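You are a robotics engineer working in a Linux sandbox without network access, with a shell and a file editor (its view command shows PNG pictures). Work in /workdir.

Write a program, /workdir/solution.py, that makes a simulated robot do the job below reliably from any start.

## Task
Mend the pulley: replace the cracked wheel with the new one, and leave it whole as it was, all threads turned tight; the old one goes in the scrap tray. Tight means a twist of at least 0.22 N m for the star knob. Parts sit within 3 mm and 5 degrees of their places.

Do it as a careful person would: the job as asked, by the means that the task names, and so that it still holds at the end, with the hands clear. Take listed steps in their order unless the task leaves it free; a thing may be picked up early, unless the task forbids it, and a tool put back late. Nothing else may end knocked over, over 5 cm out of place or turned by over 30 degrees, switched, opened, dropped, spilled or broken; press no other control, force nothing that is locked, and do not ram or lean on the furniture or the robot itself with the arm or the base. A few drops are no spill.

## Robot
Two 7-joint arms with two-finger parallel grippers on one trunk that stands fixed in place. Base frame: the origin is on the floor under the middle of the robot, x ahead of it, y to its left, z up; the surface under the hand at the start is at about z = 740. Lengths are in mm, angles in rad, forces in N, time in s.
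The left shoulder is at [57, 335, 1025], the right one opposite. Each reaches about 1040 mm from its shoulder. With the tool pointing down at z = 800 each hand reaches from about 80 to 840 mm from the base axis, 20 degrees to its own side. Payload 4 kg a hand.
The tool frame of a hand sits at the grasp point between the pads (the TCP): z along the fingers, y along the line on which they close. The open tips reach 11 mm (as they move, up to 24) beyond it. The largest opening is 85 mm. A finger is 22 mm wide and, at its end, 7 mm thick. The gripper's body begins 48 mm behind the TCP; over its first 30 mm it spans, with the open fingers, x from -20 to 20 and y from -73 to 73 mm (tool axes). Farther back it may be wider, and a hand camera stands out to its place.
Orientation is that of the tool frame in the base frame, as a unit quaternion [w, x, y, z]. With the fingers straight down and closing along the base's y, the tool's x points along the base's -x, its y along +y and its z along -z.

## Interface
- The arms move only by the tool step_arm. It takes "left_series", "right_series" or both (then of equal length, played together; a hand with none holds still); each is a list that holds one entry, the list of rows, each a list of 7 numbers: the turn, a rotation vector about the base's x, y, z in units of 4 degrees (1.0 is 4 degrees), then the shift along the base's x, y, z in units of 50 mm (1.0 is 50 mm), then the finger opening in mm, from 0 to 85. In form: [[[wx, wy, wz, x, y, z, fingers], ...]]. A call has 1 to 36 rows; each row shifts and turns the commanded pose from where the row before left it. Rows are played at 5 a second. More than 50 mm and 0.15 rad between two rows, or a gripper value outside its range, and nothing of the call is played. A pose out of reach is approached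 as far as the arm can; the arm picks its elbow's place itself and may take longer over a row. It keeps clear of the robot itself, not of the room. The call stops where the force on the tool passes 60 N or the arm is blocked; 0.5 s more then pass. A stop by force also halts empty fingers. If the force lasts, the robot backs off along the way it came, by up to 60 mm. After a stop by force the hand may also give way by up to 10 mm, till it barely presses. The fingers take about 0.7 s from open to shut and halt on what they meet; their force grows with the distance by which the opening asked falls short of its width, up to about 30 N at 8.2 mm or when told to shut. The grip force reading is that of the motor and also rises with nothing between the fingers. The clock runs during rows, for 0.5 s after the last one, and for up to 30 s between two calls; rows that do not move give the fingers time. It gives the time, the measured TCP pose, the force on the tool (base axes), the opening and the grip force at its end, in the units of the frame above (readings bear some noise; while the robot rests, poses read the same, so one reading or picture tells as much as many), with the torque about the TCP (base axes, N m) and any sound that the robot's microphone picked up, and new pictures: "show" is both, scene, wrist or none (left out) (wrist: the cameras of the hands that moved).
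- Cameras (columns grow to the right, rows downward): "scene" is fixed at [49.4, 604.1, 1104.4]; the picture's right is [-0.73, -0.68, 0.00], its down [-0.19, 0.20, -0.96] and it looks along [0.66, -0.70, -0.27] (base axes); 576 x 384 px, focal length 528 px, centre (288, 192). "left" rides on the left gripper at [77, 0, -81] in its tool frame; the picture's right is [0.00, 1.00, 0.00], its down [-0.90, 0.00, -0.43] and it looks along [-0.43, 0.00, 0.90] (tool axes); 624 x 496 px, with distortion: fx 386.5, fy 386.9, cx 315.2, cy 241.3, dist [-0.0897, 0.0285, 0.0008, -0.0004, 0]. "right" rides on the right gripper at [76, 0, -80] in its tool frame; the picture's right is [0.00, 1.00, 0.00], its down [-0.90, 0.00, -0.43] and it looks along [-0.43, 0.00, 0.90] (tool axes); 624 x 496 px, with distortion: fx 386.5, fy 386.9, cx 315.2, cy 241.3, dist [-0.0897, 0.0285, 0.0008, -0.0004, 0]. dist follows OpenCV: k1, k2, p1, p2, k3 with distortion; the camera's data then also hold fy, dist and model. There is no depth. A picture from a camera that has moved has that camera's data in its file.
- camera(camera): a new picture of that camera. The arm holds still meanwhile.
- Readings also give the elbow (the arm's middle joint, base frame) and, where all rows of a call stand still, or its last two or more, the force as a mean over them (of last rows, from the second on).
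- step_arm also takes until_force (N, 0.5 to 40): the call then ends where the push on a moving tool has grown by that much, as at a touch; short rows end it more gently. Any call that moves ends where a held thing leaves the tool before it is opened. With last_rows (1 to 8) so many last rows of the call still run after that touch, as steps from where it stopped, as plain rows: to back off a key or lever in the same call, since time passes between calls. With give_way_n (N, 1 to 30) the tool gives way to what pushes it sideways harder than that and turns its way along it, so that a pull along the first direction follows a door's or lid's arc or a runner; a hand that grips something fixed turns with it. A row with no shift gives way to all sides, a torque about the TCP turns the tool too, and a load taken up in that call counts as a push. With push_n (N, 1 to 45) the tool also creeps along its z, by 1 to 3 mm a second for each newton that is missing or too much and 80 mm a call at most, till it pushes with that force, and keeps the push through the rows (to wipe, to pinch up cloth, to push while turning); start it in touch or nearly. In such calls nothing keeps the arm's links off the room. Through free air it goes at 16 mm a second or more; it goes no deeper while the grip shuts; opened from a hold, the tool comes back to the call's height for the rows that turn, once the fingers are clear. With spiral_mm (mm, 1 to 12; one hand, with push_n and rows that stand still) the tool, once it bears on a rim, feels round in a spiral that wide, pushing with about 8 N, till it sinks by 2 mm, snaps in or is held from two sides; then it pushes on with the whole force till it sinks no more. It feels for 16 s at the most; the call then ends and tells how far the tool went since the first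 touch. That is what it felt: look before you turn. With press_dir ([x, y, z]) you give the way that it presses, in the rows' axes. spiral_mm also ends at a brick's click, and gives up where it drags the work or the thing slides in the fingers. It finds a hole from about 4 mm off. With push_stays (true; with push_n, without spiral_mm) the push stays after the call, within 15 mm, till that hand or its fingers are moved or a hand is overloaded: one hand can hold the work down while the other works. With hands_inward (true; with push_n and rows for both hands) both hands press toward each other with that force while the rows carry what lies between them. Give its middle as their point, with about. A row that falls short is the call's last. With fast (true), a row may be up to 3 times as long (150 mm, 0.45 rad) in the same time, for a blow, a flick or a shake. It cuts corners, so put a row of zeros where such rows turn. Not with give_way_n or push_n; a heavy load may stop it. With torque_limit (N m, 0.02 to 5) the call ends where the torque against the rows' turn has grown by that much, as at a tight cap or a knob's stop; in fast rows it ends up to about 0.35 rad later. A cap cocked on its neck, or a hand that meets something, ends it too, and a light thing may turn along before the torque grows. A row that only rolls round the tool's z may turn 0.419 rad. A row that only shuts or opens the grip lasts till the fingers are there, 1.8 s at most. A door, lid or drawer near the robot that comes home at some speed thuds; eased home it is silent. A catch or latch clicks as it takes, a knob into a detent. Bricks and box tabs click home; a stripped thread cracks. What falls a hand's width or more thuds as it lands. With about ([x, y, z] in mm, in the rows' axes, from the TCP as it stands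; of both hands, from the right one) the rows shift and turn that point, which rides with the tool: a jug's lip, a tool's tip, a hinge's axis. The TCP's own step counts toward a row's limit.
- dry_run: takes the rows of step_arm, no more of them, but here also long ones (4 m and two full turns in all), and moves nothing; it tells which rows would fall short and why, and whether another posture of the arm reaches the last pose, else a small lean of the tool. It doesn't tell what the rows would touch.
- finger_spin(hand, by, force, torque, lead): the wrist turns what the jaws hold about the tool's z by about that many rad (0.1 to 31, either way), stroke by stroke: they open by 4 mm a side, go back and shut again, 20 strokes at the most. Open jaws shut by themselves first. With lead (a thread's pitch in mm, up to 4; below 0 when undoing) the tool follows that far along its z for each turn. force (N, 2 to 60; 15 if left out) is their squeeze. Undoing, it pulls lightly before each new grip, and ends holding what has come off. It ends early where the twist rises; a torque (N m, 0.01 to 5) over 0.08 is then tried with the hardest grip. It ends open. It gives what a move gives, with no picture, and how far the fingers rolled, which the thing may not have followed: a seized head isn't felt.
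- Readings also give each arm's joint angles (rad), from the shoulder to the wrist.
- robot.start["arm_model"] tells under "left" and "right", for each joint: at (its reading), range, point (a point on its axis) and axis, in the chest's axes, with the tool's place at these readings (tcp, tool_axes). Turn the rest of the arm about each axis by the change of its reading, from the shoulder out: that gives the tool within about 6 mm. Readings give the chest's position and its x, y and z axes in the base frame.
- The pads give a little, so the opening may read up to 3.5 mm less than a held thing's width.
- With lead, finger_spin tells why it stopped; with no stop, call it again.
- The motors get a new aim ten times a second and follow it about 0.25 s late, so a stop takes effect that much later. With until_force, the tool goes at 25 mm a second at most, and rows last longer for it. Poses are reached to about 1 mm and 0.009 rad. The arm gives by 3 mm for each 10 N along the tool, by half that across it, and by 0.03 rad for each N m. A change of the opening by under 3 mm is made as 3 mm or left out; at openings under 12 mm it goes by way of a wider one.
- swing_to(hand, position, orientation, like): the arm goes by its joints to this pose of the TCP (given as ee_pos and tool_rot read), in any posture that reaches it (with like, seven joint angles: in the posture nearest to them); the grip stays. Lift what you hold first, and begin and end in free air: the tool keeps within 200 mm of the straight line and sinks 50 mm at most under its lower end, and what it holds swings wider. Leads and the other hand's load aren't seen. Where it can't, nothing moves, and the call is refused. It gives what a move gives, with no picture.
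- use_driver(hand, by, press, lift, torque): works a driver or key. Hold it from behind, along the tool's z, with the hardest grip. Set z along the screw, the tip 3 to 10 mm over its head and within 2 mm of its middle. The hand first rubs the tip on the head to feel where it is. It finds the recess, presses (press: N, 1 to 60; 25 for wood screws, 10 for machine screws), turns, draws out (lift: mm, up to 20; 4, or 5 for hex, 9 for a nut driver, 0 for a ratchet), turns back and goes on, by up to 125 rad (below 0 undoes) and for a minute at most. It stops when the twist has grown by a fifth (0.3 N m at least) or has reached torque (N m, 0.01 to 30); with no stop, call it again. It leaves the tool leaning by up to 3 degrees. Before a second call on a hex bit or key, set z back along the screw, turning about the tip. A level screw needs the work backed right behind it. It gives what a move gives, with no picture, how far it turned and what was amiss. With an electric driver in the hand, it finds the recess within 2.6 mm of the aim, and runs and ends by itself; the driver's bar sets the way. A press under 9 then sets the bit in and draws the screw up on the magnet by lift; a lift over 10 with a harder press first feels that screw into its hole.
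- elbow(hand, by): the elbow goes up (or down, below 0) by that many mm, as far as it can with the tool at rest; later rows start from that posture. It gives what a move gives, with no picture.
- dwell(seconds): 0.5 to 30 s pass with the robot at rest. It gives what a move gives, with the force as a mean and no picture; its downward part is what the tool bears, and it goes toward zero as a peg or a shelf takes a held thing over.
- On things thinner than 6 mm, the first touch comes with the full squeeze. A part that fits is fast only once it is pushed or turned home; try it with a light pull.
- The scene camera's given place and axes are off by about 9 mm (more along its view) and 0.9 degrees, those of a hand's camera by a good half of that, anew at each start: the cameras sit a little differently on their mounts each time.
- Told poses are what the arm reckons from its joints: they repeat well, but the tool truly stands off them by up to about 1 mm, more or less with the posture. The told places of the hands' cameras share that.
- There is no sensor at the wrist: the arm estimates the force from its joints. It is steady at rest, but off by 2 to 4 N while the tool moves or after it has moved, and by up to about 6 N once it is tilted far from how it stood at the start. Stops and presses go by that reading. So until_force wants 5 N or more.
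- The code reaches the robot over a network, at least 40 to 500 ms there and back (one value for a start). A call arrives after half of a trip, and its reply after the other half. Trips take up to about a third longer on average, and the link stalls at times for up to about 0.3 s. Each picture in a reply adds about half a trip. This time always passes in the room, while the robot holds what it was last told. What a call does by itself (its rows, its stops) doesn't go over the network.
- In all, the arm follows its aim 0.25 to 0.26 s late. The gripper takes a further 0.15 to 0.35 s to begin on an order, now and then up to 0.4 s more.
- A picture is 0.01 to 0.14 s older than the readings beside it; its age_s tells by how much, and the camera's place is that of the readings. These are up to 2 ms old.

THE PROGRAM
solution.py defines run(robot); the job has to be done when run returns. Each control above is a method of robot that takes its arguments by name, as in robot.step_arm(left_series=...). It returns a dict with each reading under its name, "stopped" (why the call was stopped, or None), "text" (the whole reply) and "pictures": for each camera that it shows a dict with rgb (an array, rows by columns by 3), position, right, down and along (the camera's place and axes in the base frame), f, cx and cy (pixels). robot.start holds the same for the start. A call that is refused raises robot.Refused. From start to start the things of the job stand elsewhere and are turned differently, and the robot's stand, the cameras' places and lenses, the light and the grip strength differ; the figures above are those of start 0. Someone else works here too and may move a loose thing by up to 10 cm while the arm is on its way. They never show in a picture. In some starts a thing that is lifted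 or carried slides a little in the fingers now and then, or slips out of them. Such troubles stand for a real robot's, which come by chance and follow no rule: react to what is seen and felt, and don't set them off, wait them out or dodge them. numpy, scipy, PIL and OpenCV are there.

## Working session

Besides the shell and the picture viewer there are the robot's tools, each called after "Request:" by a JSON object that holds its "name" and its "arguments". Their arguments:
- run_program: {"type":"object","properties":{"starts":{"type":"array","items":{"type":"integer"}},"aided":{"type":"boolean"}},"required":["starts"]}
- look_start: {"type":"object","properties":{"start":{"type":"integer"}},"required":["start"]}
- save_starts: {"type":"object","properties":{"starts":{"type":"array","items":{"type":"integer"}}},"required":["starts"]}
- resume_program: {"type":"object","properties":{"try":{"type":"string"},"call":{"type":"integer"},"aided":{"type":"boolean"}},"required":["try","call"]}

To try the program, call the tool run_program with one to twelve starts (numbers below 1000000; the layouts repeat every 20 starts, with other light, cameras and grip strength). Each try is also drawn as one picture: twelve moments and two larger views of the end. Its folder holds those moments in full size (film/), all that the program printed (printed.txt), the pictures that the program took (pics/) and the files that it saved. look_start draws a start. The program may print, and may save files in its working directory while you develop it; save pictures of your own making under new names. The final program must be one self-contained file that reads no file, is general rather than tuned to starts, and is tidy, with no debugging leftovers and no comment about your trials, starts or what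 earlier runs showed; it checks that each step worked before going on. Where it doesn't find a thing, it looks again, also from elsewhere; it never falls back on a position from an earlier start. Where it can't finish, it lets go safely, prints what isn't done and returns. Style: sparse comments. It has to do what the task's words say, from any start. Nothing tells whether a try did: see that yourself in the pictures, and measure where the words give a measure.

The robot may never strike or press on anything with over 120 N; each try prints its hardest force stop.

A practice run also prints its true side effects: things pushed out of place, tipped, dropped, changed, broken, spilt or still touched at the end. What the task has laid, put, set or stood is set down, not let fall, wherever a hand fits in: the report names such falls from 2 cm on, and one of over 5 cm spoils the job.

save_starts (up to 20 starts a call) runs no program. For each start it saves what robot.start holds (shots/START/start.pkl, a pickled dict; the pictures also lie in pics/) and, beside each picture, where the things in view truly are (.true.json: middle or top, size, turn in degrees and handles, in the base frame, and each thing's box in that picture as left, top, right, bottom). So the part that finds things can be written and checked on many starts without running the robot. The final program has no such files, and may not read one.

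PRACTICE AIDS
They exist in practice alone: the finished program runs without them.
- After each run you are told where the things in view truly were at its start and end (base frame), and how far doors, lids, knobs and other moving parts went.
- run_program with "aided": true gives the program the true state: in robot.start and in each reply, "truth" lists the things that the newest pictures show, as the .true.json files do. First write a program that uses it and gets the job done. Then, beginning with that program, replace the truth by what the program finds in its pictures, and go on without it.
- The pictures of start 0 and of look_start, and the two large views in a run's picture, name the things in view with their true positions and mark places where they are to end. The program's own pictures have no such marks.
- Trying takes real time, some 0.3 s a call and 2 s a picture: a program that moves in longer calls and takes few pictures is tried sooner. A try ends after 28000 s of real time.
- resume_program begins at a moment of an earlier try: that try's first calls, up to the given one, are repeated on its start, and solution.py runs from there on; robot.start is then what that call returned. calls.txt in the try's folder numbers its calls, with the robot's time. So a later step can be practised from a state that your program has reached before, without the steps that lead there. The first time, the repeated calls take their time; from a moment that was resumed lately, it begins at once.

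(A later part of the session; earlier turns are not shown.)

```bash
cd /workdir; cat src/g_job.py
```

```text
# ---------------------------------------------------------------- the job

CLEAR = 45.0
PITCH = 1.5
STROKE = 280.0


class Job:
    def __init__(self, robot):
        self.robot, self.bench = robot, Bench()
        self.arms = [Arm(robot, 'left'), Arm(robot, 'right')]

    # -- getting about

    def bend(self, arm, start, end):
        """A corner on the way.

        Knobs, which roll far, pass over the pulley's ends and not toward the table's edge; the new wheel goes round
        the other stud; far places are reached from the front.
        """
        bench, (near, far), low = self.bench, sorted((start, end), key=first), min(start[2], end[2])
        if arm.load in bench.knobs and (apart([start, end], bench.seat(arm.load)[:, 3]) < 30).sum() == 1:
            point = apply(bench.frame.pose, (2.6 * arm.load.seat[0, 3], 0, 120))
            excess = max(arm.stretch(hand_pose(point, 0)) + 5 - FULL_STRETCH, 0)
            return np.r_[(point - excess * unit(point - arm.shoulder))[:2], low]
        if arm.load is bench.new and (start[1] > bench.sound.at[1]) != (end[1] > bench.sound.at[1]):
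            return np.array([bench.sound.at[0] - 130, bench.sound.at[1], low])
        if not bench.frame.lost and far[0] > max(near[0], bench.frame.at[0]) + 30:
            return np.array([max(near[0], bench.frame.at[0]), far[1], far[2]])
        return end

    def travel(self, arm, goal):
        """Bring the hand to the goal, over everything on the way."""
        arm.tuck()
        path = arm.path(goal, self.bend(arm, arm.aim[:3, 3], goal[:3, 3]), 20 if arm.load else 30)
        body = hand_points(round(arm.width))
        if arm.load:
            body = np.vstack([body, apply(arm.held, np.vstack([arm.load.hull, arm.load.hull * (0.5, 0.5, 1),
                                                               arm.load.hull * (1, 0, 1)]))])
        else:
            body = np.vstack([body, hand_points(round(arm.opening))])
        relief, needed = self.bench.relief(10, arm.load, 2), []
        for frame in path:
            points = apply(frame, body)
            needed.append(frame[2, 3] + (np.maximum(relief(points) + 9, TABLE + CLEAR) - points[:, 2]).max())
        places = np.array([frame[:3, 3] for frame in path])
        heights = np.maximum((needed - apart(places[:, None], places)).max(1), places[:, 2])
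        path = [shifted(frame, UP * (z - frame[2, 3])) for frame, z in zip(path, heights)] + [goal]
        while len(path) > 8 and max(map(lean_of, path)) > 15:
            arm.glide(path[:6], 36)
            arm.tuck()
            del path[:6]
        arm.follow(path, 36)

    def retire(self, arm):
        self.travel(arm, arm.stance(arm.home, 0))

    def use(self, arm):
        """Make it the working arm, with the other out of its way."""
        if arm is not self.arms[0]:
            self.retire(self.arms[0])
            self.arms.reverse()
        return arm

    def nearest_arm(self, point):
        tool = hand_pose((point[0], point[1], TABLE), 0)
        return self.use(min(self.arms, key=lambda arm: (arm.hemmed_in(tool), max(apart(arm.shoulder, point), 670))))

    def view(self, arm, position, wound):
        if not arm.load:
            arm.opening = 85
        self.travel(arm, arm.stance(position, np.clip(wound, -WRIST_TURN, WRIST_TURN)))
        return arm.look()

    def close_views(self, arm, point, wound):
        """Two pictures of a point: from straight above, and from where the hand will come down on it."""
        over = np.array([point[0], point[1], max(point[2] + 45, TABLE + 75)])
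        forward = arm.stance(over, wound)[:3, 0] * (1, 1, 0)
        return [self.view(arm, over - forward * back, wound) for back in (50, 0)]

    # -- finding things

    def find_pulley(self):
        bench, plate = self.bench, self.bench.plate
        for x, y in ((600, 90), (700, 60), (480, 90), (620, 300), (600, -160), (760, 220)):
            arm = self.nearest_arm((x, y))
            shot = self.view(arm, (x, y, TABLE + 320), -WRIST_TURN * arm.sign)
            turns = attitudes(plate, 0, TABLE + plate.seat[2, 3])
            fit, frame = bench.sight_pulley(shot, Survey([shot], 'red', (x, y), 380, 3).candidates(plate, turns, 8))
            if fit > SEEN and abs(frame[2, 3] - TABLE) < 35:
                return bench.place_pulley(pose((*frame[:2, 3], TABLE), about_z(heading(frame[:, 0]))))
        raise Trouble('the pulley was not found')

    def find_cracked_side(self, shots):
        """The cracked wheel is the bleached one."""
        bench, light = self.bench, []
        for wheel in (bench.old, bench.sound):
            face = apply(wheel.pose, 40 * circle(60) + 21.5 * UP)
            seen = [sample(shot.colour, shot.project(face))[shot.shows(face, bench.scene)] for shot in shots]
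            light.append(np.median(np.vstack(seen)))
        if max(light) < 1.3 * min(light):
            raise Trouble('neither wheel stands out as the cracked one')
        if light[0] < light[1]:
            bench.place_pulley(bench.frame.pose @ pose(rotation=about_z(180)))

    def look_around(self):
        bench, overview = self.bench, [arm.first_shot for arm in self.arms]
        for arm in self.arms:
            arm.untangle()
        self.retire(self.arms[1])
        self.find_pulley()
        for arm in list(self.arms):
            self.use(arm)
            for height in (155, 180, 165):
                over = bench.frame.at + UP * height
                shots = [self.view(arm, over, wound * arm.sign) for wound in (-145, -50, 50, 145)]
                if bench.calibrate(arm.mount, shots):
                    break
            else:
                raise Trouble(f'the {arm.side} camera could not make out the pulley')
            self.find_cracked_side(shots)
            for x, y in ((-150, 100), (-150, 280), (0, 280)):
                overview.append(self.view(arm, bench.frame.at + (x, y * arm.sign, 310), WRIST_TURN * arm.sign))
        for part in (bench.tray, bench.new):
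            if not bench.spot(part, overview, bench.frame.at, 520):
                self.sweep(part)
        bench.map_table(overview)
        bench.allot_berths()
        return True

    def sweep(self, part):
        """Look for the part all over the table."""
        for side in (1, -1):
            for x, y in ((-120, 120), (40, 200), (40, 380), (-120, 380)):
                centre = self.bench.frame.at + (x, y * side, 0)
                centre[1] = max(centre[1], -360)
                arm = self.nearest_arm(centre)
                shots = [self.view(arm, centre + UP * 310, wound * arm.sign) for wound in (-100, 20, 140)]
                if self.bench.spot(part, shots, centre, 300):
                    return
        raise Defeat(f'the {part.name} was not found')

    def look_about(self, place):
        """Four pictures around a place."""
        centre = np.array([min(place[0], self.bench.frame.at[0]), place[1], TABLE + 190])
        arm = self.nearest_arm(centre)
        way = -1 if arm.wound(arm.tool) < 0 else 1
        return [self.view(arm, centre, wound * way) for wound in (135, 45, -45, -135)]

    def take_stock(self):
        """Find whatever has dropped or was moved: the large parts first, as they may cover small ones."""
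        bench = self.bench
        for part in sorted(bench.parts, key=lambda part: -part.size) * 2:
            if part.lost:
                shots = self.look_about(part.at)
                search = partial(bench.spot, part, shots, part.at, 240 if part.round else 130)
                if not (search() or bench.audit(shots) and search()):
                    self.sweep(part)
                bench.audit(shots)
                part.mounted = self.on_stud(part)
                if part is not bench.tray and part.at[0] < bench.frame.at[0] + 60:
                    arm = self.nearest_arm(part.at)
                    self.inspect(arm, part, arm.wound(arm.tool))

    def inspect(self, arm, part, wound):
        """Measure the part from near by."""
        bench = self.bench
        shots = self.close_views(arm, (*part.middle[:2], part.points[:, 2].max()), wound)
        part.mounted = False
        if apart(part.at, bench.frame.at) < STUD + 15:
            bench.measure_pulley(shots)
        self.confirm(part, shots)
        part.mounted = self.on_stud(part)
        bench.audit(shots)

    def confirm(self, part, shots):
        """Fit the part to the pictures; it counts as lost if it is not there."""
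        bench, before, middle = self.bench, part.pose, part.middle
        if bench.measure(part, shots) < 1.25 * SEEN or not bench.plausible(part):
            part.pose = before
            if not bench.spot(part, shots, middle, 30 + part.size) or support(part, shots, bench.scene) < SEEN:
                part.pose, part.lost = before, True
                part.decoys.append(middle)
                raise Trouble(f'the {part.name} is not where it was')
        part.decoys.clear()

    def inspect_pulley(self, arm, tool):
        if self.bench.measure_pulley(self.close_views(arm, (*tool[:2, 3], STUD_TOP), arm.wound(tool))) < SEEN:
            raise Trouble('the pulley is not where it was')

    def inspect_load(self, arm):
        """Measure how the part sits in the fingers."""
        part, shots = arm.load, [arm.look()]
        scene, tries = [part], []
        for slide in (0, 4):
            part.pose = shifted(arm.tool @ arm.held, -UP * slide)
            refine([part], shots, scene, (2, 1, 2, 0, 5, 1), (14, 9, 6, 4, 3), arm.tool[:3, :3])
            tries.append((support(part, shots, scene) - slide / 200, part.pose))
        fit, found = max(tries, key=first)
        if fit > SEEN:
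            arm.held = inverse(arm.tool) @ found
        part.pose = arm.tool @ arm.held
        return fit > SEEN

    # -- telling where a part has got to

    def above_seat(self, part):
        return part.at[2] - self.bench.seat(part)[2, 3]

    def on_stud(self, part):
        error = inverse(self.bench.seat(part)) @ part.pose
        aligned = part.round or abs(error[1, 0]) < 0.05
        return aligned and apart(error[:, 3], (0, 0)) < 2.5 and tilt(error) < 4 and -2.5 < error[2, 3] < 80

    def seated(self, part):
        return self.on_stud(part) and part.at[2] < self.bench.entry(part)[2, 3] + 2.6

    def laid_aside(self, part):
        return apart(part.at, part.berth) < 30 and tilt(part.pose) < 3 and abs(part.at[2] - TABLE) < 3

    def scrapped(self, part):
        points = apply(inverse(self.bench.tray.pose), part.points)
        return (np.abs(points[:, :2]) < self.bench.tray.slabs[0].half).all() and points[:, 2].min() < 20

    # -- moving parts

    def grip(self, arm, tool, width, opening):
        arm.opening = opening
        self.travel(arm, shifted(tool, UP * max(24, TABLE + CLEAR + 24 - tool[2, 3])))
        if arm.feel(tool) > 2:
            raise Trouble('something is in the way of the fingers')
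        arm.fingers(0)
        if not 0.6 * width - 1 < arm.width < width + 4:
            raise Trouble('the fingers did not close on the part')

    def pick(self, part, plan):
        arm = plan.arm
        part.failed_grips.append(plan.start)
        self.grip(arm, plan.start, plan.width, plan.opening)
        arm.load, arm.held, arm.held_width = part, inverse(arm.tool) @ part.pose, arm.width
        lifted = shifted(arm.aim, UP * (STUD_TOP + 9 - part.at[2] if part.mounted else 12))
        part.mounted = False
        arm.feel(lifted, force=14)
        if arm.tool[2, 3] < lifted[2, 3] - 3:
            arm.feel(plan.start)
            arm.let_go()
            part.mounted = self.on_stud(part)
            raise Trouble(f'the {part.name} is stuck')
        part.failed_grips.clear()

    def hover(self, arm, goal, rise):
        """Bring the held part above its goal, making up for any slide in the fingers; give the hand's last pose."""
        end = goal @ inverse(arm.held)
        for _ in range(3):
            if arm.off(shifted(end, UP * rise)) > 12:
                self.travel(arm, shifted(end, UP * rise))
            self.inspect_load(arm)
            end = goal @ inverse(arm.held)
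            slid = arm.off(shifted(end, UP * rise))
            arm.follow([shifted(end, UP * rise)], 8)
            if slid < 4:
                break
        return end

    def lay_down(self, arm, goal):
        end = goal @ inverse(arm.held)
        self.travel(arm, shifted(end, UP * CLEAR))
        if arm.feel(shifted(end, UP * 14), 3) > 2 or arm.feel(shifted(self.hover(arm, goal, 14), -UP * 6), 3) > 11:
            self.bench.forbid(goal[:3, 3])
            raise Trouble('the place is not free')
        arm.load.berth = goal[:3, 3]
        arm.let_go()

    def thread_on(self, arm, goal):
        """Lower the held part over the studs, feeling for its holes where it catches."""
        for _ in range(3):
            end = self.hover(arm, goal, STUD_TOP + 9 - goal[2, 3])
            for _ in range(4):
                below = shifted(arm.aim, UP * (end[2, 3] - 4 - arm.aim[2, 3]))
                if arm.feel(below, 3) < 5.8:
                    return arm.let_go()
                caught = arm.tool[2, 3]
                arm.play([still(0)] * 2, push_n=9, spiral_mm=3, press_dir=[0, 0, -1])
                if arm.tool[2, 3] > caught - 1.5:
                    break
            arm.feel(shifted(arm.aim, UP * (STUD_TOP + 9 - arm.load.at[2])), force=14)
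        raise Trouble(f'the {arm.load.name} does not go on')

    def withdraw(self):
        """Get the working hand empty and clear."""
        arm = self.arms[0]
        if arm.load:
            self.unload(arm)
        elif arm.opening == 0 and arm.width > 3:
            arm.let_go()
        arm.untangle()
        wound = np.clip(arm.wound(arm.tool), -WRIST_TURN, WRIST_TURN)
        self.travel(arm, arm.stance((*arm.tool[:2, 3], max(arm.tool[2, 3], TABLE + 150)), wound))

    def unload(self, arm):
        part = arm.load
        planner = Planner(self.bench, [arm], part)
        for attitude in (resting(part, 0, heading(self.bench.frame.pose[:, 0])), as_it_lies(part)):
            for spot in self.bench.spots(part, attitude):
                ending = planner.ending(arm, arm.width, arm.tool, spot, 10)
                if ending:
                    return self.lay_down(arm, ending[1])
        raise Trouble(f'there is no free place for the {part.name}')

    def bring(self, part, arrived, target=None):
        """Move the part to its seat, to the tray or, with no target, aside; tell whether it is seen to be there."""
        bench = self.bench
        if arrived(part):
            return True
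        plan = self.plan(part, target)
        arm = self.use(plan.arm)
        if plan.final and target is bench.frame:
            self.inspect_pulley(arm, plan.end)
        self.inspect(arm, part, arm.wound(plan.start))
        plan = self.plan(part, target)
        if plan.arm is arm and not arrived(part) and bench.scene == bench.parts:
            self.pick(part, plan)
            if not plan.final:
                self.lay_down(arm, plan.goal)
            elif target is bench.frame:
                self.thread_on(arm, plan.goal)
            else:
                self.travel(arm, shifted(plan.end, UP * CLEAR))
                self.confirm(target, [arm.look()])
                self.lay_down(arm, pose(target.at + UP * 4, plan.goal[:3, :3]))
            self.inspect(arm, part, arm.wound(arm.tool))
        return arrived(part)

    def plan(self, part, target):
        planners = [Planner(self.bench, self.arms, part, play) for play in (PLAY, PLAY / 2)]
        plans = [planner.asides() for planner in planners] + [planner.rescues() for planner in planners]
        if target:
            goal = shifted(target.pose, UP * 4) if target is self.bench.tray else self.bench.entry(part)
            plans.insert(0, (planner.plan(goal, True, 1) for planner in planners))
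        for plan in chain(*plans):
            if plan:
                return plan
        part.lost = True
        raise Trouble(f'no hand can get at the {part.name}')

    def check_scrap(self):
        bench, arm = self.bench, self.nearest_arm(self.bench.tray.at)
        if self.scrapped(bench.old):
            shots = [self.view(arm, bench.tray.at + (-20, 0, 190), arm.wound(arm.tool))]
            self.confirm(bench.tray, shots)
            self.confirm(bench.old, shots)
        return self.bring(bench.old, self.scrapped, bench.tray)

    # -- the star knobs

    def take_knob(self, knob, wound):
        arm = self.nearest_arm(knob.at)
        self.inspect(arm, knob, wound)
        if not knob.mounted:
            raise Trouble('the star knob is off its stud')
        height, width, depth, _ = GRIPS['knob'][0]
        place = knob.at + UP * (height - depth + tip_reach(width))
        self.grip(arm, hand_pose(place, arm.easy_yaw(place) + wound), width, width + PLAY)
        return arm

    def spin(self, knob, way, strokes):
        """Turn the knob up (way 1) or down (-1) its thread; tell whether it went tight."""
        arm = self.take_knob(knob, -way * STROKE / 2)
        for stroke in range(strokes):
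            if stroke:
                if arm.play([still(48)] + arm.roll_rows(-way * STROKE, 48) + [still(0)]) or arm.width < 30:
                    raise Trouble('the fingers lost the star knob')
            height = arm.aim[2, 3]
            rows = arm.roll_rows(way * STROKE, 0, way * PITCH * STROKE / 360)
            stopped = arm.play(rows, **({'torque_limit': 0.45} if way < 0 else {}))
            above = np.clip(self.above_seat(knob) + arm.aim[2, 3] - height, 0, THREAD)
            knob.pose = shifted(knob.pose, UP * (above - self.above_seat(knob)))
            if stopped:
                break
        arm.let_go()
        return bool(stopped)

    def take_off_knob(self, knob):
        """Unscrew the knob, counting the strokes from the height that it is seen at, and lay it aside."""
        for goal in (THREAD - 3, THREAD + 1.2):
            if not knob.mounted:
                break
            self.spin(knob, 1, max(1, int(np.ceil((goal - self.above_seat(knob)) / (PITCH * STROKE / 360)))))
            self.inspect(self.arms[0], knob, STROKE / 2)
            if knob.mounted and self.above_seat(knob) < min(goal, THREAD) - 2.2:
                return False
        return self.bring(knob, self.laid_aside)

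    def wring(self, knob):
        """Twist the seated knob in small steps; give the twist that it took."""
        arm = self.take_knob(knob, 60)
        loaded, slack = [], []
        arm.let_go()
        for _ in range(5):
            arm.play(arm.roll_rows(-4, arm.opening))
            slack.append(arm.twist)
        arm.fingers(0)
        for _ in range(12):
            arm.play(arm.roll_rows(-4, 0))
            loaded.append(arm.twist - np.mean(slack))
            if len(loaded) > 2 and np.mean(loaded[-3:]) > 0.55:
                break
        arm.let_go()
        return np.mean(loaded[len(loaded) // 2:])

    def put_on_knob(self, knob):
        return (self.bring(knob, self.seated, self.bench.frame) and self.spin(knob, -1, 5)
                and self.wring(knob) > 0.3 and self.above_seat(knob) < 2)

    # -- all of it

    def persist(self, attempt, *arguments):
        """Repeat the attempt until it reports that it is done."""
        troubled = False
        for _ in range(16):
            try:
                if troubled:
                    self.withdraw()
                if attempt != self.look_around:
                    if troubled and self.bench.scene == self.bench.parts:
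                        self.bench.audit(self.look_about(self.arms[0].tool[:3, 3]))
                    self.take_stock()
                troubled = False
                if attempt(*arguments):
                    return
            except (Trouble, ValueError) as trouble:
                print(f'Trying again: {trouble}.')
                troubled = True
        raise Defeat('too many attempts failed')

    def finish(self):
        """Leave the hands empty and clear."""
        arm = self.arms[0]
        for tries_left in (3, 2, 1, 0):
            try:
                if arm.load and tries_left < 2:
                    arm.feel(shifted(arm.aim, UP * (TABLE - arm.load.points[:, 2].min())))
                    arm.let_go()
                self.withdraw()
                return self.retire(arm)
            except Trouble as trouble:
                print(f'The hand is not clear yet: {trouble}.')

    def steps(self):
        bench = self.bench
        stack = [bench.hanger, *bench.spacers[::-1], bench.plate, bench.rings[0]]
        yield 'find the things', self.look_around
        for knob in bench.knobs:
            yield 'undo and take off a star knob', self.take_off_knob, knob
        for part in stack:
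            yield f'take off the {part.name}', self.bring, part, self.laid_aside
        yield 'put the cracked wheel in the scrap tray', self.bring, bench.old, self.scrapped, bench.tray
        for part in [bench.new] + stack[::-1]:
            yield f'put on the {part.name}', self.bring, part, self.seated, bench.frame
        for knob in bench.knobs[::-1]:
            yield 'put on and tighten a star knob', self.put_on_knob, knob
        yield 'check the scrap tray', self.check_scrap


def run(robot):
    job = Job(robot)
    steps = list(job.steps())
    try:
        while steps:
            job.persist(*steps[0][1:])
            steps.pop(0)
    except Defeat as defeat:
        print(f'Stopped: {defeat}. Not done: ' + '; '.join(step[0] for step in steps) + '.')
    job.finish()
```

```bash
cd /workdir; cat src/d_arm.py; cat src/f_plan.py; cat build.sh; cat dev_log.py; cat dev_pull.py; cat dev_336.py; cat dev_l.py
```

```text
# ---------------------------------------------------------------- arms

DOWN = np.diag([-1.0, 1.0, -1.0])
HAND_LENGTH = 309.5
LEAST_STRETCH, FULL_STRETCH = 300.0, 731.0
WRIST_TURN = 155.0
PLAY = 14.0
EASY_POSTURE = [0, 0.2, 0, 1.7, 0, 1.3, 0]


def hand_pose(position, yaw, lean=(0, 0, 0)):
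    return pose(position, turn(lean) @ about_z(yaw) @ DOWN)


def lean_of(tool):
    return 180 - tilt(tool)


def wrist_of(tool):
    return apply(tool, (0, 0, -HAND_LENGTH))


def yaw_and_lean(tool):
    lean = unit(np.cross(-UP, tool[:3, 2])) * np.arccos(np.clip(-tool[2, 2], -1, 1))
    return heading(turn(-lean) @ -tool[:3, 0]), lean


@lru_cache(maxsize=None)
def hand_points(opening):
    """Points, in the tool frame, on the fingers, the gripper's body and the camera."""
    fingers = [box_points(low, high, 5 if high[2] > 0 else 9) for low, high in finger_boxes(opening)]
    body = box_points((-42, -42, -200), (42, 42, -78), 20)
    camera = box_points((40, -26, -125), (102, 26, -62), 12)
    return np.vstack(fingers + [body, camera])


def still(opening):
    return [0, 0, 0, 0, 0, 0, opening]


class Arm:
    def __init__(self, robot, side):
        self.robot, self.side = robot, side
        self.sign = 1 if side == 'left' else -1
        self.shoulder = np.add(robot.start['chest position'], (60, 330 * self.sign, 0))
        self.home = self.shoulder + (350, 20 * self.sign, 20)
        self.mount = np.zeros(6)
        self.load = self.held = self.held_width = None
        self.read(robot.start)
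        self.aim, self.opening = self.tool, min(self.width, 85)
        self.first_shot = Shot(robot.start['pictures'][side], self.mount, self.tool, self.width)

    def read(self, reply):
        w, x, y, z = reply[self.side + '_tool_rot']
        self.tool = pose(reply[self.side + '_ee_pos'], Rotation.from_quat([x, y, z, w]).as_matrix())
        self.width = reply[self.side + '_gripper_width']
        self.twist = reply[self.side + '_wrist_torque'][2]
        self.joints, self.elbow = reply[self.side + '_joint angles'], reply[self.side + '_elbow']

    def ask(self, control, **arguments):
        try:
            reply = getattr(self.robot, control)(**arguments)
        except self.robot.Refused as refusal:
            raise Trouble(f'a move was refused: {refusal}')
        self.read(reply)
        return reply

    def easy_yaw(self, position):
        """The hand's yaw there with the last joint in the middle of its range."""
        return heading(position[:3] - self.shoulder) + 180

    def wound(self, tool):
        """How far the wrist is turned from the middle of its range."""
        return (yaw_and_lean(tool)[0] - self.easy_yaw(tool[:, 3]) + 180) % 360 - 180

    def stretch(self, tool):
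        return np.linalg.norm(wrist_of(tool) - self.shoulder)

    def hemmed_in(self, tool):
        """Whether the other hand, waiting at its home, is in the way."""
        return apart(apply(tool, [(0, 0, -150), (0, 0, -HAND_LENGTH)]), self.home * (1, -1, 1)).min() < 190

    def stance(self, position, wound):
        """A pose at that place, leaning outward no more than it takes to reach it."""
        position = np.asarray(position, float)
        axis = unit(np.cross(position - self.shoulder, UP))
        for angle in np.radians(np.arange(0, 50, 0.5)):
            tool = hand_pose(position, self.easy_yaw(position) + wound, axis * angle)
            if self.stretch(tool) < FULL_STRETCH - 7:
                return tool
        return self.stance(position - 30 * unit(position - self.shoulder) * (1, 1, 0), wound)

    def path(self, goal, via, step):
        """Poses from here to the goal that keep the wrist inside its range."""
        (yaw, lean), start, end = yaw_and_lean(self.aim), self.aim[:3, 3], goal[:3, 3]
        felt = self.easy_yaw(start) - self.sign * np.degrees(self.joints[6])
        yaw += 360 * round((felt - yaw) / 360)
        swing, tip = self.easy_yaw(end) + self.wound(goal) - yaw, yaw_and_lean(goal)[1] - lean
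        corners = np.array([start, via, end])
        run = np.r_[0, np.cumsum(np.linalg.norm(np.diff(corners, axis=0), axis=1) + 1e-6)]
        count = 1 + int(max(run[-1] / step, (np.radians(abs(swing)) + np.linalg.norm(tip)) / 0.135))
        return [hand_pose([np.interp(t * run[-1], run, line) for line in corners.T], yaw + t * swing, lean + t * tip)
                for t in np.linspace(0, 1, count + 1)]

    def rows_through(self, poses, step):
        rows = []
        for a, b in zip([self.aim] + poses, poses):
            spin, shift = turn_vector(b[:3, :3] @ a[:3, :3].T), b[:3, 3] - a[:3, 3]
            count = 1 + int(max(np.linalg.norm(shift) / step, np.linalg.norm(spin) / 0.145))
            rows += [[*np.degrees(spin) / 4 / count, *shift / 50 / count, self.opening]] * count
        return rows

    def play(self, rows, **options):
        """Play the rows; tell why they were stopped, if they were."""
        stopped = None
        while rows and not stopped:
            batch, rows = np.array(rows[:36], float), rows[36:]
            reply = self.ask('step_arm', **{self.side + '_series': [batch.tolist()]}, **options)
            stopped, self.opening = reply['stopped'], batch[-1, 6]
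            for row in batch:
                self.aim = pose(self.aim[:3, 3] + 50 * row[3:6], turn(np.radians(4 * row[:3])) @ self.aim[:3, :3])
            if stopped and 'line' in stopped:
                way = unit(batch[:, 3:6].sum(0))
                self.aim = shifted(self.aim, way * (way @ (self.tool - self.aim)[:3, 3]))
            if stopped and 'line' not in stopped or self.off(self.aim) > 4:
                self.aim = self.tool
            self.check_load(stopped or '')
        return stopped

    def check_load(self, stopped=''):
        part = self.load
        if part:
            part.pose = self.tool @ self.held
            if self.width < 0.6 * self.held_width or 'left the tool' in stopped:
                self.load, part.lost = None, True
                raise Trouble(f'the {part.name} slipped out of the fingers')

    def off(self, goal):
        return mismatch(goal, self.tool)

    def glide(self, poses, step):
        stopped = self.play(self.rows_through(poses, step))
        if stopped:
            raise Trouble(f'the {self.side} arm was stopped: {stopped}')

    def follow(self, poses, step=30):
        """Move through free air."""
        for leg in (poses, poses[-1:], poses[-1:]):
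            self.glide(leg, step)
            error = inverse(self.aim) @ self.tool
            self.aim = self.aim @ pose(0.35 * error[:3, 3], turn(0.35 * turn_vector(error[:3, :3])))
            if self.off(poses[-1]) < 2.2:
                break
        if self.off(poses[-1]) > 4:
            raise Trouble(f'the {self.side} arm did not get there')

    def feel(self, goal, step=4, force=7):
        """Move straight and gently; tell how far short of the goal a touch stopped the hand."""
        short = np.inf
        for _ in range(4):
            if not self.play(self.rows_through([goal], step), until_force=force):
                return 0
            before, short = short, np.linalg.norm((goal - self.tool)[:3, 3])
            if before - short < 1.2:
                break
        return short

    def tuck(self):
        """Raise the elbow if it has swung out to the side, where it could meet the room."""
        arm = self.sign * (self.elbow - self.shoulder)
        if arm[1] > 55 and arm @ unit(np.cross(UP, wrist_of(self.tool) - self.shoulder)) > 50:
            self.ask('elbow', hand=self.side, by=300)
            self.check_load()

    def untangle(self):
        """Go home by the joints if the shoulder or the forearm is turned over."""
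        if np.abs(self.joints[:5:2]).max() > 1.7:
            self.play(self.rows_through([shifted(self.tool, UP * max(TABLE + 250 - self.tool[2, 3], 0))], 20))
            x, y, z, w = Rotation.from_matrix(self.stance(self.home, 0)[:3, :3]).as_quat().tolist()
            self.ask('swing_to', hand=self.side, position=list(self.home), orientation=[w, x, y, z], like=EASY_POSTURE)
            self.aim = self.tool

    def fingers(self, opening):
        self.play([still(opening)])

    def let_go(self):
        self.load = None
        self.fingers(min(self.width + PLAY, 85))

    def roll_rows(self, degrees, opening, rise=0.0):
        count = 1 + int(abs(degrees) / 23.5)
        return [[*-self.aim[:3, 2] * degrees / 4 / count, 0, 0, rise / 50 / count, opening]] * count

    def rest(self):
        self.ask('dwell', seconds=0.5)
        self.check_load()

    def look(self):
        self.rest()
        picture = self.robot.camera(camera=self.side)['pictures'][self.side]
        return Shot(picture, self.mount, self.tool, self.width)


# ---------------------------------------------------------------- choosing grips

# Height of the grip on the part, its width, how far the fingertips pass it, and its turns about the part's axis.
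ANY, ACROSS, ALONG = range(0, 360, 15), (0, 180), (90, 270)
GRIPS = {'knob': [(17, 34.5, 8.6, ANY)],
         'wheel': [(27, 29.5, 4.5, ANY)],
         'ring': [(4.5, 25, 2.9, ANY)],
         'spacer': [(4.5, 23.5, 2.9, ANY)],
         'plate': [(8, 14, 2.6, ACROSS), (8, 44, 2.6, ALONG)],
         'hanger': [(23, 8, 14, ACROSS), (20, 40, 4, ALONG)]}
WORKSPACE = 560.0
Grip = namedtuple('Grip', 'cost arm width tool')
Plan = namedtuple('Plan', 'arm width opening start end goal final')


def span(points, half_width, depth):
    """Where jaws that reach to that depth close on the points: both sides, and how far the touches are offset."""
    held = points[(np.abs(points[:, 0]) < half_width) & (points[:, 2] < depth)]
    low, high = held[:, 1].min(), held[:, 1].max()
    a, b = held[held[:, 1] < low + 0.7, ::2], held[held[:, 1] > high - 0.7, ::2]
    return low, high, apart(a[:, None], b).min()


class Planner:
    """Finds an arm and a grip that can take a part from where it lies to a goal."""

    def __init__(self, bench, arms, part, play=PLAY):
        self.bench, self.arms, self.part, self.play = bench, arms, part, play
        self.relief = bench.relief(play / 7, part)
        self.starts = {}

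    def effort(self, arm, tool):
        stretch = arm.stretch(shifted(tool, UP * max(20, STUD_TOP + 45 - tool[2, 3])))
        lean, wound, aside = lean_of(tool), arm.wound(tool), wrist_of(tool)[1] - self.bench.frame.at[1]
        if not LEAST_STRETCH < stretch < FULL_STRETCH or arm.hemmed_in(tool):
            return np.inf
        if lean > 58 or abs(wound) > WRIST_TURN - max(lean - 25, 0) or abs(aside) > WORKSPACE:
            return np.inf
        crowded = max(0, 40 - self.bench.room(apply(tool, (105, 0, -80)))) / 8 + 6 * max(tool[0, 0] - 0.2, 0)
        return lean + max(stretch - 690, 400 - stretch, 0) / 8 + crowded + abs(wound) / 100

    def gap(self, tool, width, play):
        """How far the hand, shut and open, stays above everything else."""
        points = apply(tool, np.vstack([hand_points(round(width)), hand_points(round(width + play))]))
        return (points[:, 2] - self.relief(points)).min()

    def rated(self, arm, width, tool, cost):
        failures = sum(mismatch(tool, failed) < 25 for failed in self.part.failed_grips)
        cost += self.effort(arm, tool) + abs(arm.wound(tool) - arm.wound(arm.tool)) / 90
        return Grip(cost + 2.5 * self.arms.index(arm) + 25 * failures, arm, width, tool)

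    @cached_property
    def grips(self):
        part, options = self.part, []
        upright = tilt(part.pose) < 3
        for arm, (rank, (height, width, depth, spins)) in product(self.arms, enumerate(GRIPS[part.kind])):
            zero = heading(part.pose[:3, :3].T @ (-arm.tool[:3, 0] if upright else UP)) if part.round else 0
            for spin, pitch in product(spins, range(-30, 31, 3) if upright else range(-180, 180, 6)):
                grip = pose(UP * height, about_z(zero + spin) @ DOWN @ turn((0, np.radians(pitch), 0)))
                tool = part.pose @ grip @ pose(UP * (depth - tip_reach(width)))
                if abs(tool[2, 1]) < 0.6 and tool[2, 2] < -0.5:
                    options.append(self.rated(arm, width, tool, abs(pitch) / 2 + 100 * abs(tool[2, 1]) + 40 * rank))
        return [option for option in options if np.isfinite(option.cost)]

    @cached_property
    def rough_grips(self):
        """Grips from above across whatever sticks up, good only for getting the part out into the open."""
        part, options = self.part, []
        for arm, along, wound in product(self.arms, [0] if part.round else range(-45, 46, 15), range(-120, 121, 10)):
            tool = arm.stance(part.middle + along * part.pose[:3, 0], wound)
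            skin = apply(inverse(tool) @ part.pose, np.vstack([slab.hull(7) for slab in part.slabs]))
            top = skin[np.abs(skin[:, 0]) < 11, 2].min(initial=np.inf)
            for depth in (4, 7, 11, 16, 22, 28) if np.isfinite(top) else ():
                low, high, offset = span(skin, 11, top + depth)
                if high - low < 65 and np.ptp(span(skin, 13, top + depth + 2)[:2]) < high - low + 1:
                    grip = tool @ pose((0, (low + high) / 2, top + depth + 1 - tip_reach(high - low)))
                    options.append(self.rated(arm, high - low, grip, 80 * offset / (high - low) + abs(along) - depth))
        return [option for option in options if np.isfinite(option.cost)]

    def cleared(self, grip):
        """The hand's pose for the grip, raised a little if the fingertips need it; None if there is no room."""
        gap, fingers = self.gap(grip.tool, grip.width, self.play), hand_points(round(grip.width + 7))
        too_low = self.part.points[:, 2].min() + 1 - apply(grip.tool, fingers)[:, 2].min()
        for rise in np.arange(0, 2.1 + np.clip(too_low, 0, 11 * np.sin(np.radians(lean_of(grip.tool))))):
            raised = shifted(grip.tool, UP * rise)
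            way_down = (self.part.distance(apply(raised, fingers) + UP * above).min() for above in range(0, 30, 6))
            if gap + rise > 0.7 and all(room > 1 for room in way_down):
                return raised
        return None

    def usable(self, grips):
        for grip in grips:
            if id(grip) not in self.starts:
                self.starts[id(grip)] = self.cleared(grip)
            if self.starts[id(grip)] is not None:
                yield grip.arm, grip.width, self.starts[id(grip)]

    def ending(self, arm, width, start, goal, slack=0.0):
        """The easiest pose of the hand that brings the part, gripped at start, to the goal."""
        grip, ends = inverse(self.part.pose) @ start, []
        if self.part.round and tilt(goal) < max(3, tilt(self.part.pose) - 1):
            goal = goal @ pose(rotation=about_z(-heading(grip[:, 1])))
        flips = (0, 180) if tilt(goal) > 3 else (0,)
        for spin, flip in product(ANY if self.part.round or slack > 5 else (0,), flips):
            turned = pose(goal[:3, 3], about_z(spin) @ goal[:3, :3] @ about_z(flip))
            end = turned @ grip
            ends.append((self.effort(arm, end) + abs(arm.wound(end) - arm.wound(start)) / 90, end, turned))
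        for cost, end, turned in sorted(ends, key=first):
            if np.isfinite(cost):
                rise = max(0, 0.3 - self.gap(end, width, PLAY))
                if rise <= slack and (slack < 5 or self.bench.is_free(apply(turned, self.part.hull), self.relief)):
                    return shifted(end, UP * rise), shifted(turned, UP * rise)
        return None

    def first_plan(self, grips, goal, final, slack):
        for arm, width, start in islice(self.usable(grips), 40):
            ending = self.ending(arm, width, start, goal, slack)
            if ending:
                return Plan(arm, width, width + self.play, start, *ending, final)
        return None

    def plan(self, goal, final, slack=0.0):
        over, ranked = hand_pose((*goal[:2, 3], STUD_TOP + 45), 0), []
        stretch = {arm: np.inf if arm.hemmed_in(over) else arm.stretch(over) for arm in self.arms}
        for grip in self.grips:
            lean = abs(lean_of(inverse(self.part.pose) @ grip.tool) - tilt(goal))
            if lean < (13 if final else 56) and stretch[grip.arm] < FULL_STRETCH + 5 * lean:
                ranked.append((grip.cost + lean ** 2 / 40 + max(stretch[grip.arm] - 690, 0) / 8, grip))
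        return self.first_plan([grip for _, grip in sorted(ranked, key=first)], goal, final, slack)

    def asides(self):
        """Plans that set the part on a free place, as nearly upright as one grip can bring it."""
        part, now = self.part, tilt(self.part.pose)
        leans = [0] + [lean for lean in (20, 47, 65, 90, 105) if lean < now - 20]
        for slack, lean, spin in product((3, 10), leans, [0] if part.round else [0, 90]):
            attitude = resting(part, lean, heading(self.bench.frame.pose[:, 0]) + spin)
            for spot in islice(self.bench.spots(part, attitude), 4 if now > 20 else None):
                yield self.plan(spot, False, slack)

    def rescues(self):
        """Plans that set the part on another free place, leaning as it does; an overturned hanger on its side."""
        part, ways = self.part, [as_it_lies(self.part)]
        if part.kind == 'hanger' and tilt(part.pose) > 115:
            ways.insert(0, resting(part, 105, heading(self.bench.frame.pose[:, 0])))
        for attitude in ways:
            for spot in self.bench.spots(part, attitude):
                if apart(spot[:, 3], part.at) > 25:
                    yield self.first_plan(sorted(self.rough_grips, key=first), spot, False, 10)


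#!/bin/bash
cd /workdir; cat src/[a-h]*.py "$@" > solution.py; python3 -m py_compile solution.py && wc -l solution.py


# ======================= development only
import sys, time, pickle, traceback
np.set_printoptions(precision=2, suppress=True, linewidth=250)
DEV = dict(t0=time.time(), n=0, call=0, depth=0, truth={}, job=None, t=0, quiet=0)
def _fmt(v):
    if isinstance(v, Part): return f'<{v.name}{"" if not v.seat[0,3] else "A" if v.seat[0,3]>0 else "B"}>'
    if isinstance(v, Arm): return v.side
    if isinstance(v, Plan): return f'plan({v.arm.side} {_fmt(v.start)} w{v.arm.wound(v.start):.0f} -> {_fmt(v.end)} w{v.arm.wound(v.end):.0f} {v.final})'
    if isinstance(v, np.ndarray) and v.shape == (4, 4):
        return f'[{v[0,3]:.1f} {v[1,3]:.1f} {v[2,3]:.1f} h{heading(v[:,0]):.1f} t{tilt(v):.1f}]'
    if isinstance(v, Shot): return f'#{getattr(v,"n","s")}'
    if isinstance(v, (list, tuple)): return '(' + ','.join(_fmt(x) for x in v) + ')'
    if isinstance(v, float): return f'{v:.2f}'
    if callable(v): return v.__name__
    return str(v)
def _say(*a): print(f'{DEV["call"]:4d} {DEV["t"]:6.1f} ' + ' ' * DEV['depth'] + ' '.join(map(str, a)))
_NAMES = {'new wheel': 'wheel', 'sound wheel': 'wheel', 'frame': 'pulley frame'}
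def _true(part):
    ts = DEV['truth'].get(_NAMES.get(part.name, part.name))
    if not ts or part.pose is None: return ''
    mid = apply(part.pose, UP * {'knob': 12, 'frame': 39.5, 'hanger': 21}.get(part.kind, part.height / 2))
    t = min(ts, key=lambda t: np.linalg.norm(mid - t['centre']))
    return f'TRUE {t["centre"]} h{t["yaw"]} t{t["tilt"]} err {np.round(mid - t["centre"], 1)}'
def _wrap(cls, name, enter=False, show=None):
    f = getattr(cls, name)
    def g(self, *a, **k):
        head = f'{name}({", ".join(_fmt(x) for x in a)})'
        if enter: _say(head, f'rt {time.time()-DEV["t0"]:.0f} cpu {time.process_time():.0f}')
        DEV['depth'] += 1
        try: r = f(self, *a, **k)
        finally: DEV['depth'] -= 1
        if not enter or r is not None or show: _say(head if not enter else name, '=', _fmt(r), show(self, *a) if show else '')
        return r
    g.__name__ = name
    setattr(cls, name, g)
_pp = lambda self, part, *a: _fmt(part.pose) + ' ' + _true(part)
for _n in 'bring take_off_knob check_scrap put_on_knob look_about sweep withdraw spin wring thread_on lay_down pick'.split(): _wrap(Job, _n, True)
_wrap(Job, 'plan'); _wrap(Bench, 'spot', True, _pp); _wrap(Bench, 'measure', show=_pp)
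_wrap(Job, 'find_pulley', show=lambda s: _pp(s, s.bench.frame))
_wrap(Bench, 'measure_pulley', show=lambda s, *a: _pp(s, s.frame))
_wrap(Bench, 'calibrate', show=lambda s, m, *a: str(m) + _pp(s, s.frame))
_wrap(Job, 'inspect_load', show=lambda s, arm: f'held {arm.held[:3,3]} ax {np.degrees(arm.held[:2,2])} ' + _pp(s, arm.load))
_wrap(Arm, 'feel', show=lambda s, *a: _fmt(s.tool))
_audit = Bench.audit
def _audit2(self, shots):
    before = self.scene; r = _audit(self, shots)
    for p in before:
        if p.lost: _say('AUDIT lost', _fmt(p), _fmt(shots), _pp(self, p))
    return r
Bench.audit = _audit2
_look = Arm.look
def _look2(self):
    shot = _look(self); shot.n = DEV['n']; DEV['n'] += 1
    pic = dict(DEV['pic'][self.side]); png = cv2.imencode('.png', np.asarray(pic.pop('rgb')))[1]
    parts = [(p.name, p.kind, p.tint, p.pose, p.mounted, p.lost) for p in DEV['job'].bench.parts]
    pickle.dump(dict(pic=pic, png=png, p=self.tool[:3, 3], R=self.tool[:3, :3], width=self.width, mount=self.mount.copy(), side=self.side,
                     parts=parts, truth=sum(DEV['truth'].values(), []), load=self.load and DEV['job'].bench.parts.index(self.load)), open(f's{shot.n:03d}.pkl', 'wb'))
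    return shot
Arm.look = _look2
_init = Job.__init__
def _init2(self, robot): DEV['job'] = self; _init(self, robot)
Job.__init__ = _init2
class _Robot:
    def __init__(s, robot): s.r = robot; s.start = robot.start; s.Refused = robot.Refused; s.raw = open('raw.txt', 'w', buffering=1)
    def __getattr__(s, name):
        def f(**k):
            if 'hook' in DEV: 
                r = DEV['hook'](s.r, name, k)
            else: r = getattr(s.r, name)(**k)
            DEV['call'] += 1; DEV['t'] = r.get('time', DEV['t'])
            if r.get('pictures'): DEV['pic'] = r['pictures']
            t = r.get('truth')
            if t:
                DEV['truth'] = {}
                for x in (t['things'] if isinstance(t, dict) else t):
                    if 'centre' in x: DEV['truth'].setdefault(x['name'], []).append(x)
            if name == 'elbow': _say('TUCK', k['hand'], r[k['hand'] + '_elbow'], r['stopped'] or '')
            if name == 'step_arm':
                side = 'left' if 'left_series' in k else 'right'
                opts = {a: b for a, b in k.items() if 'series' not in a}
                print(DEV['call'], r['time'], side, len(k[side + '_series'][0]), opts, r[side + '_ee_pos'], 'f', r[side + '_wrist_force'], 'tq', r[side + '_wrist_torque'],
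                      'w', r[side + '_gripper_width'], r[side + '_grasp_force'], 'q', r[side + '_joint angles'], 'el', r[side + '_elbow'], (r['stopped'] or '')[:90], file=s.raw)
                extra = [l for l in r['text'].split('\n') if not l.startswith(('left', 'right', 'chest', 'time', 'stops so')) and 'as much as was asked' not in l]
                if extra: _say('  |', ' | '.join(extra)[:260])
            return r
        return f
_run = run
def run(robot):
    out = sys.stdout; sys.stdout = open('log.txt', 'w', buffering=1)
    try: _run(_Robot(robot))
    except Exception: traceback.print_exc(file=sys.stdout); print('CRASH', file=out)
    _say('END', f'rt {time.time()-DEV["t0"]:.0f} cpu {time.process_time():.0f}')
    sys.stdout = out
    print(''.join(l for l in open('log.txt') if not l[:4].strip().isdigit())[-200:])

def _pull(self, knob, wound, rise):
    arm = self.take_knob(knob, wound); start = arm.aim; f = lambda: arm.ask('dwell', seconds=0.5)[arm.side + '_wrist_force'][2]
    f0 = f(); z0 = arm.tool[2, 3] - start[2, 3]
    arm.feel(shifted(start, UP * rise), force=14); f1 = f()
    _say('PULL', arm.side, 'h%.1f rise %d before %.1f %.1f lag %.1f f %.1f' % (self.above_seat(knob), rise, z0, f0, start[2, 3] + rise - arm.tool[2, 3], f1))
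    arm.feel(start); arm.let_go()
    return True
def _steps2(self):
    yield 'find', self.look_around
    for knob in self.bench.knobs:
        for strokes in (4, 2, 4):
            yield 'spin', lambda k, s: self.spin(k, 1, s) or True, knob, strokes
            for wound in (-100, 100): yield 'pull', _pull, self, knob, wound, 5
Job.steps = _steps2
exec(open('dev_v.py').read())
import json
M={'left':np.zeros(6),'right':np.zeros(6)}
CT=pose([76.5,0,-80.5],np.column_stack([[0,1,0],unit(np.array([-.9,0,-.43])),unit(np.array([-.43,0,.9]))]))
def pic(n):
    f=glob.glob(f'pics336/{n:03d}_*.png')[0]; d=json.load(open(f[:-3]+'json')); d['rgb']=cv2.imread(f)[...,::-1].copy()
    told=pose(d['position'],np.column_stack([d[k] for k in ('right','down','along')]))
    s=Shot(d,M[f[:-4].split('_')[1]],told@inverse(CT),85); s.rgb=d['rgb']; s.name=str(n); return s
b=Bench(); b.place_pulley(pose((545,40,740),about_z(-90)))
b.calibrate(M['left'],[pic(n) for n in (9,13,16,20)]); b.calibrate(M['right'],[pic(n) for n in (38,42,46,49)])
def show(k): e=inverse(b.seat(k))@k.pose; return '%s t%.1f'%(e[:3,3].round(1),tilt(e))
if __name__=='__main__':
  print(M); ims=[]
  for k,ns in [(0,(64,67)),(0,(93,96)),(0,(101,104)),(0,(122,125)),(1,(156,159)),(1,(182,185)),(1,(189,193)),(1,(211,214)),(1,(238,242)),(1,(265,268)),(1,(285,288))]:
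    k=b.knobs[k]; shots=[pic(n) for n in ns]
    if ns[0]==156: b.knobs[0].lost=True; b.knobs[0].mounted=False
    if ns[0] in (93,182): k.pose=shifted(k.pose,UP*6)
    if ns[0]==122: k.pose=shifted(k.pose,UP*3)
    k.mounted=False; f0=b.measure_pulley(shots); f=b.measure(k,shots); k.mounted=b.plausible(k)
    print(ns,'%.2f'%f0,b.frame.at.round(1),'%.2f'%f,show(k),k.at.round(1))
    if ns[0] in (182,189,265):
        for s in shots: u=s.project(k.middle); ims.append(draw(s,[k],2,(max(u[0]-75,0),max(u[1]-75,0),u[0]+75,u[1]+75)))
  sheet(ims,3)
import sys,re
# usage: dev_l.py log from to [regex-to-keep]
a,b=int(sys.argv[2]),int(sys.argv[3]); keep=sys.argv[4] if len(sys.argv)>4 else '.'
n=0;inspot=False
for l in open(f'/workdir/runs/{sys.argv[1]}/log.txt'):
    if l[:4].strip().isdigit(): n=int(l[:4]); l=l[:5]+l[12:].lstrip()
    if ' spot(' in l: inspot=True; sc=[]; continue
    if inspot and 'measure(' in l: sc.append(re.search(r'= (\S+)',l)[1]); continue
    if 'spot =' in l: inspot=False; l=l.rstrip()+' scores '+','.join(sorted(sc)[::-1][:6])+'\n'
    if a<=n<=b and re.search(keep,l):
        l=re.sub(r' rt \d+ cpu \d+','',l); l=re.sub(r'\.0\b','',l); l=re.sub(r' +',' ',l).replace(', ',',').replace('measure','m').replace('; the commanded pose is now the measured one','')
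        l=re.sub(r'feel\(\[(\S+) (\S+) (\S+) [^]]*\](,\d+)?\) = (\S+) \[(\S+) (\S+) (\S+) .*',lambda m:'feel z%s short %s at z%s dxy %.1f %.1f'%(m[3],m[5],m[8],float(m[6])-float(m[1]),float(m[7])-float(m[2])),l)
        print(l.rstrip()[:200])
```

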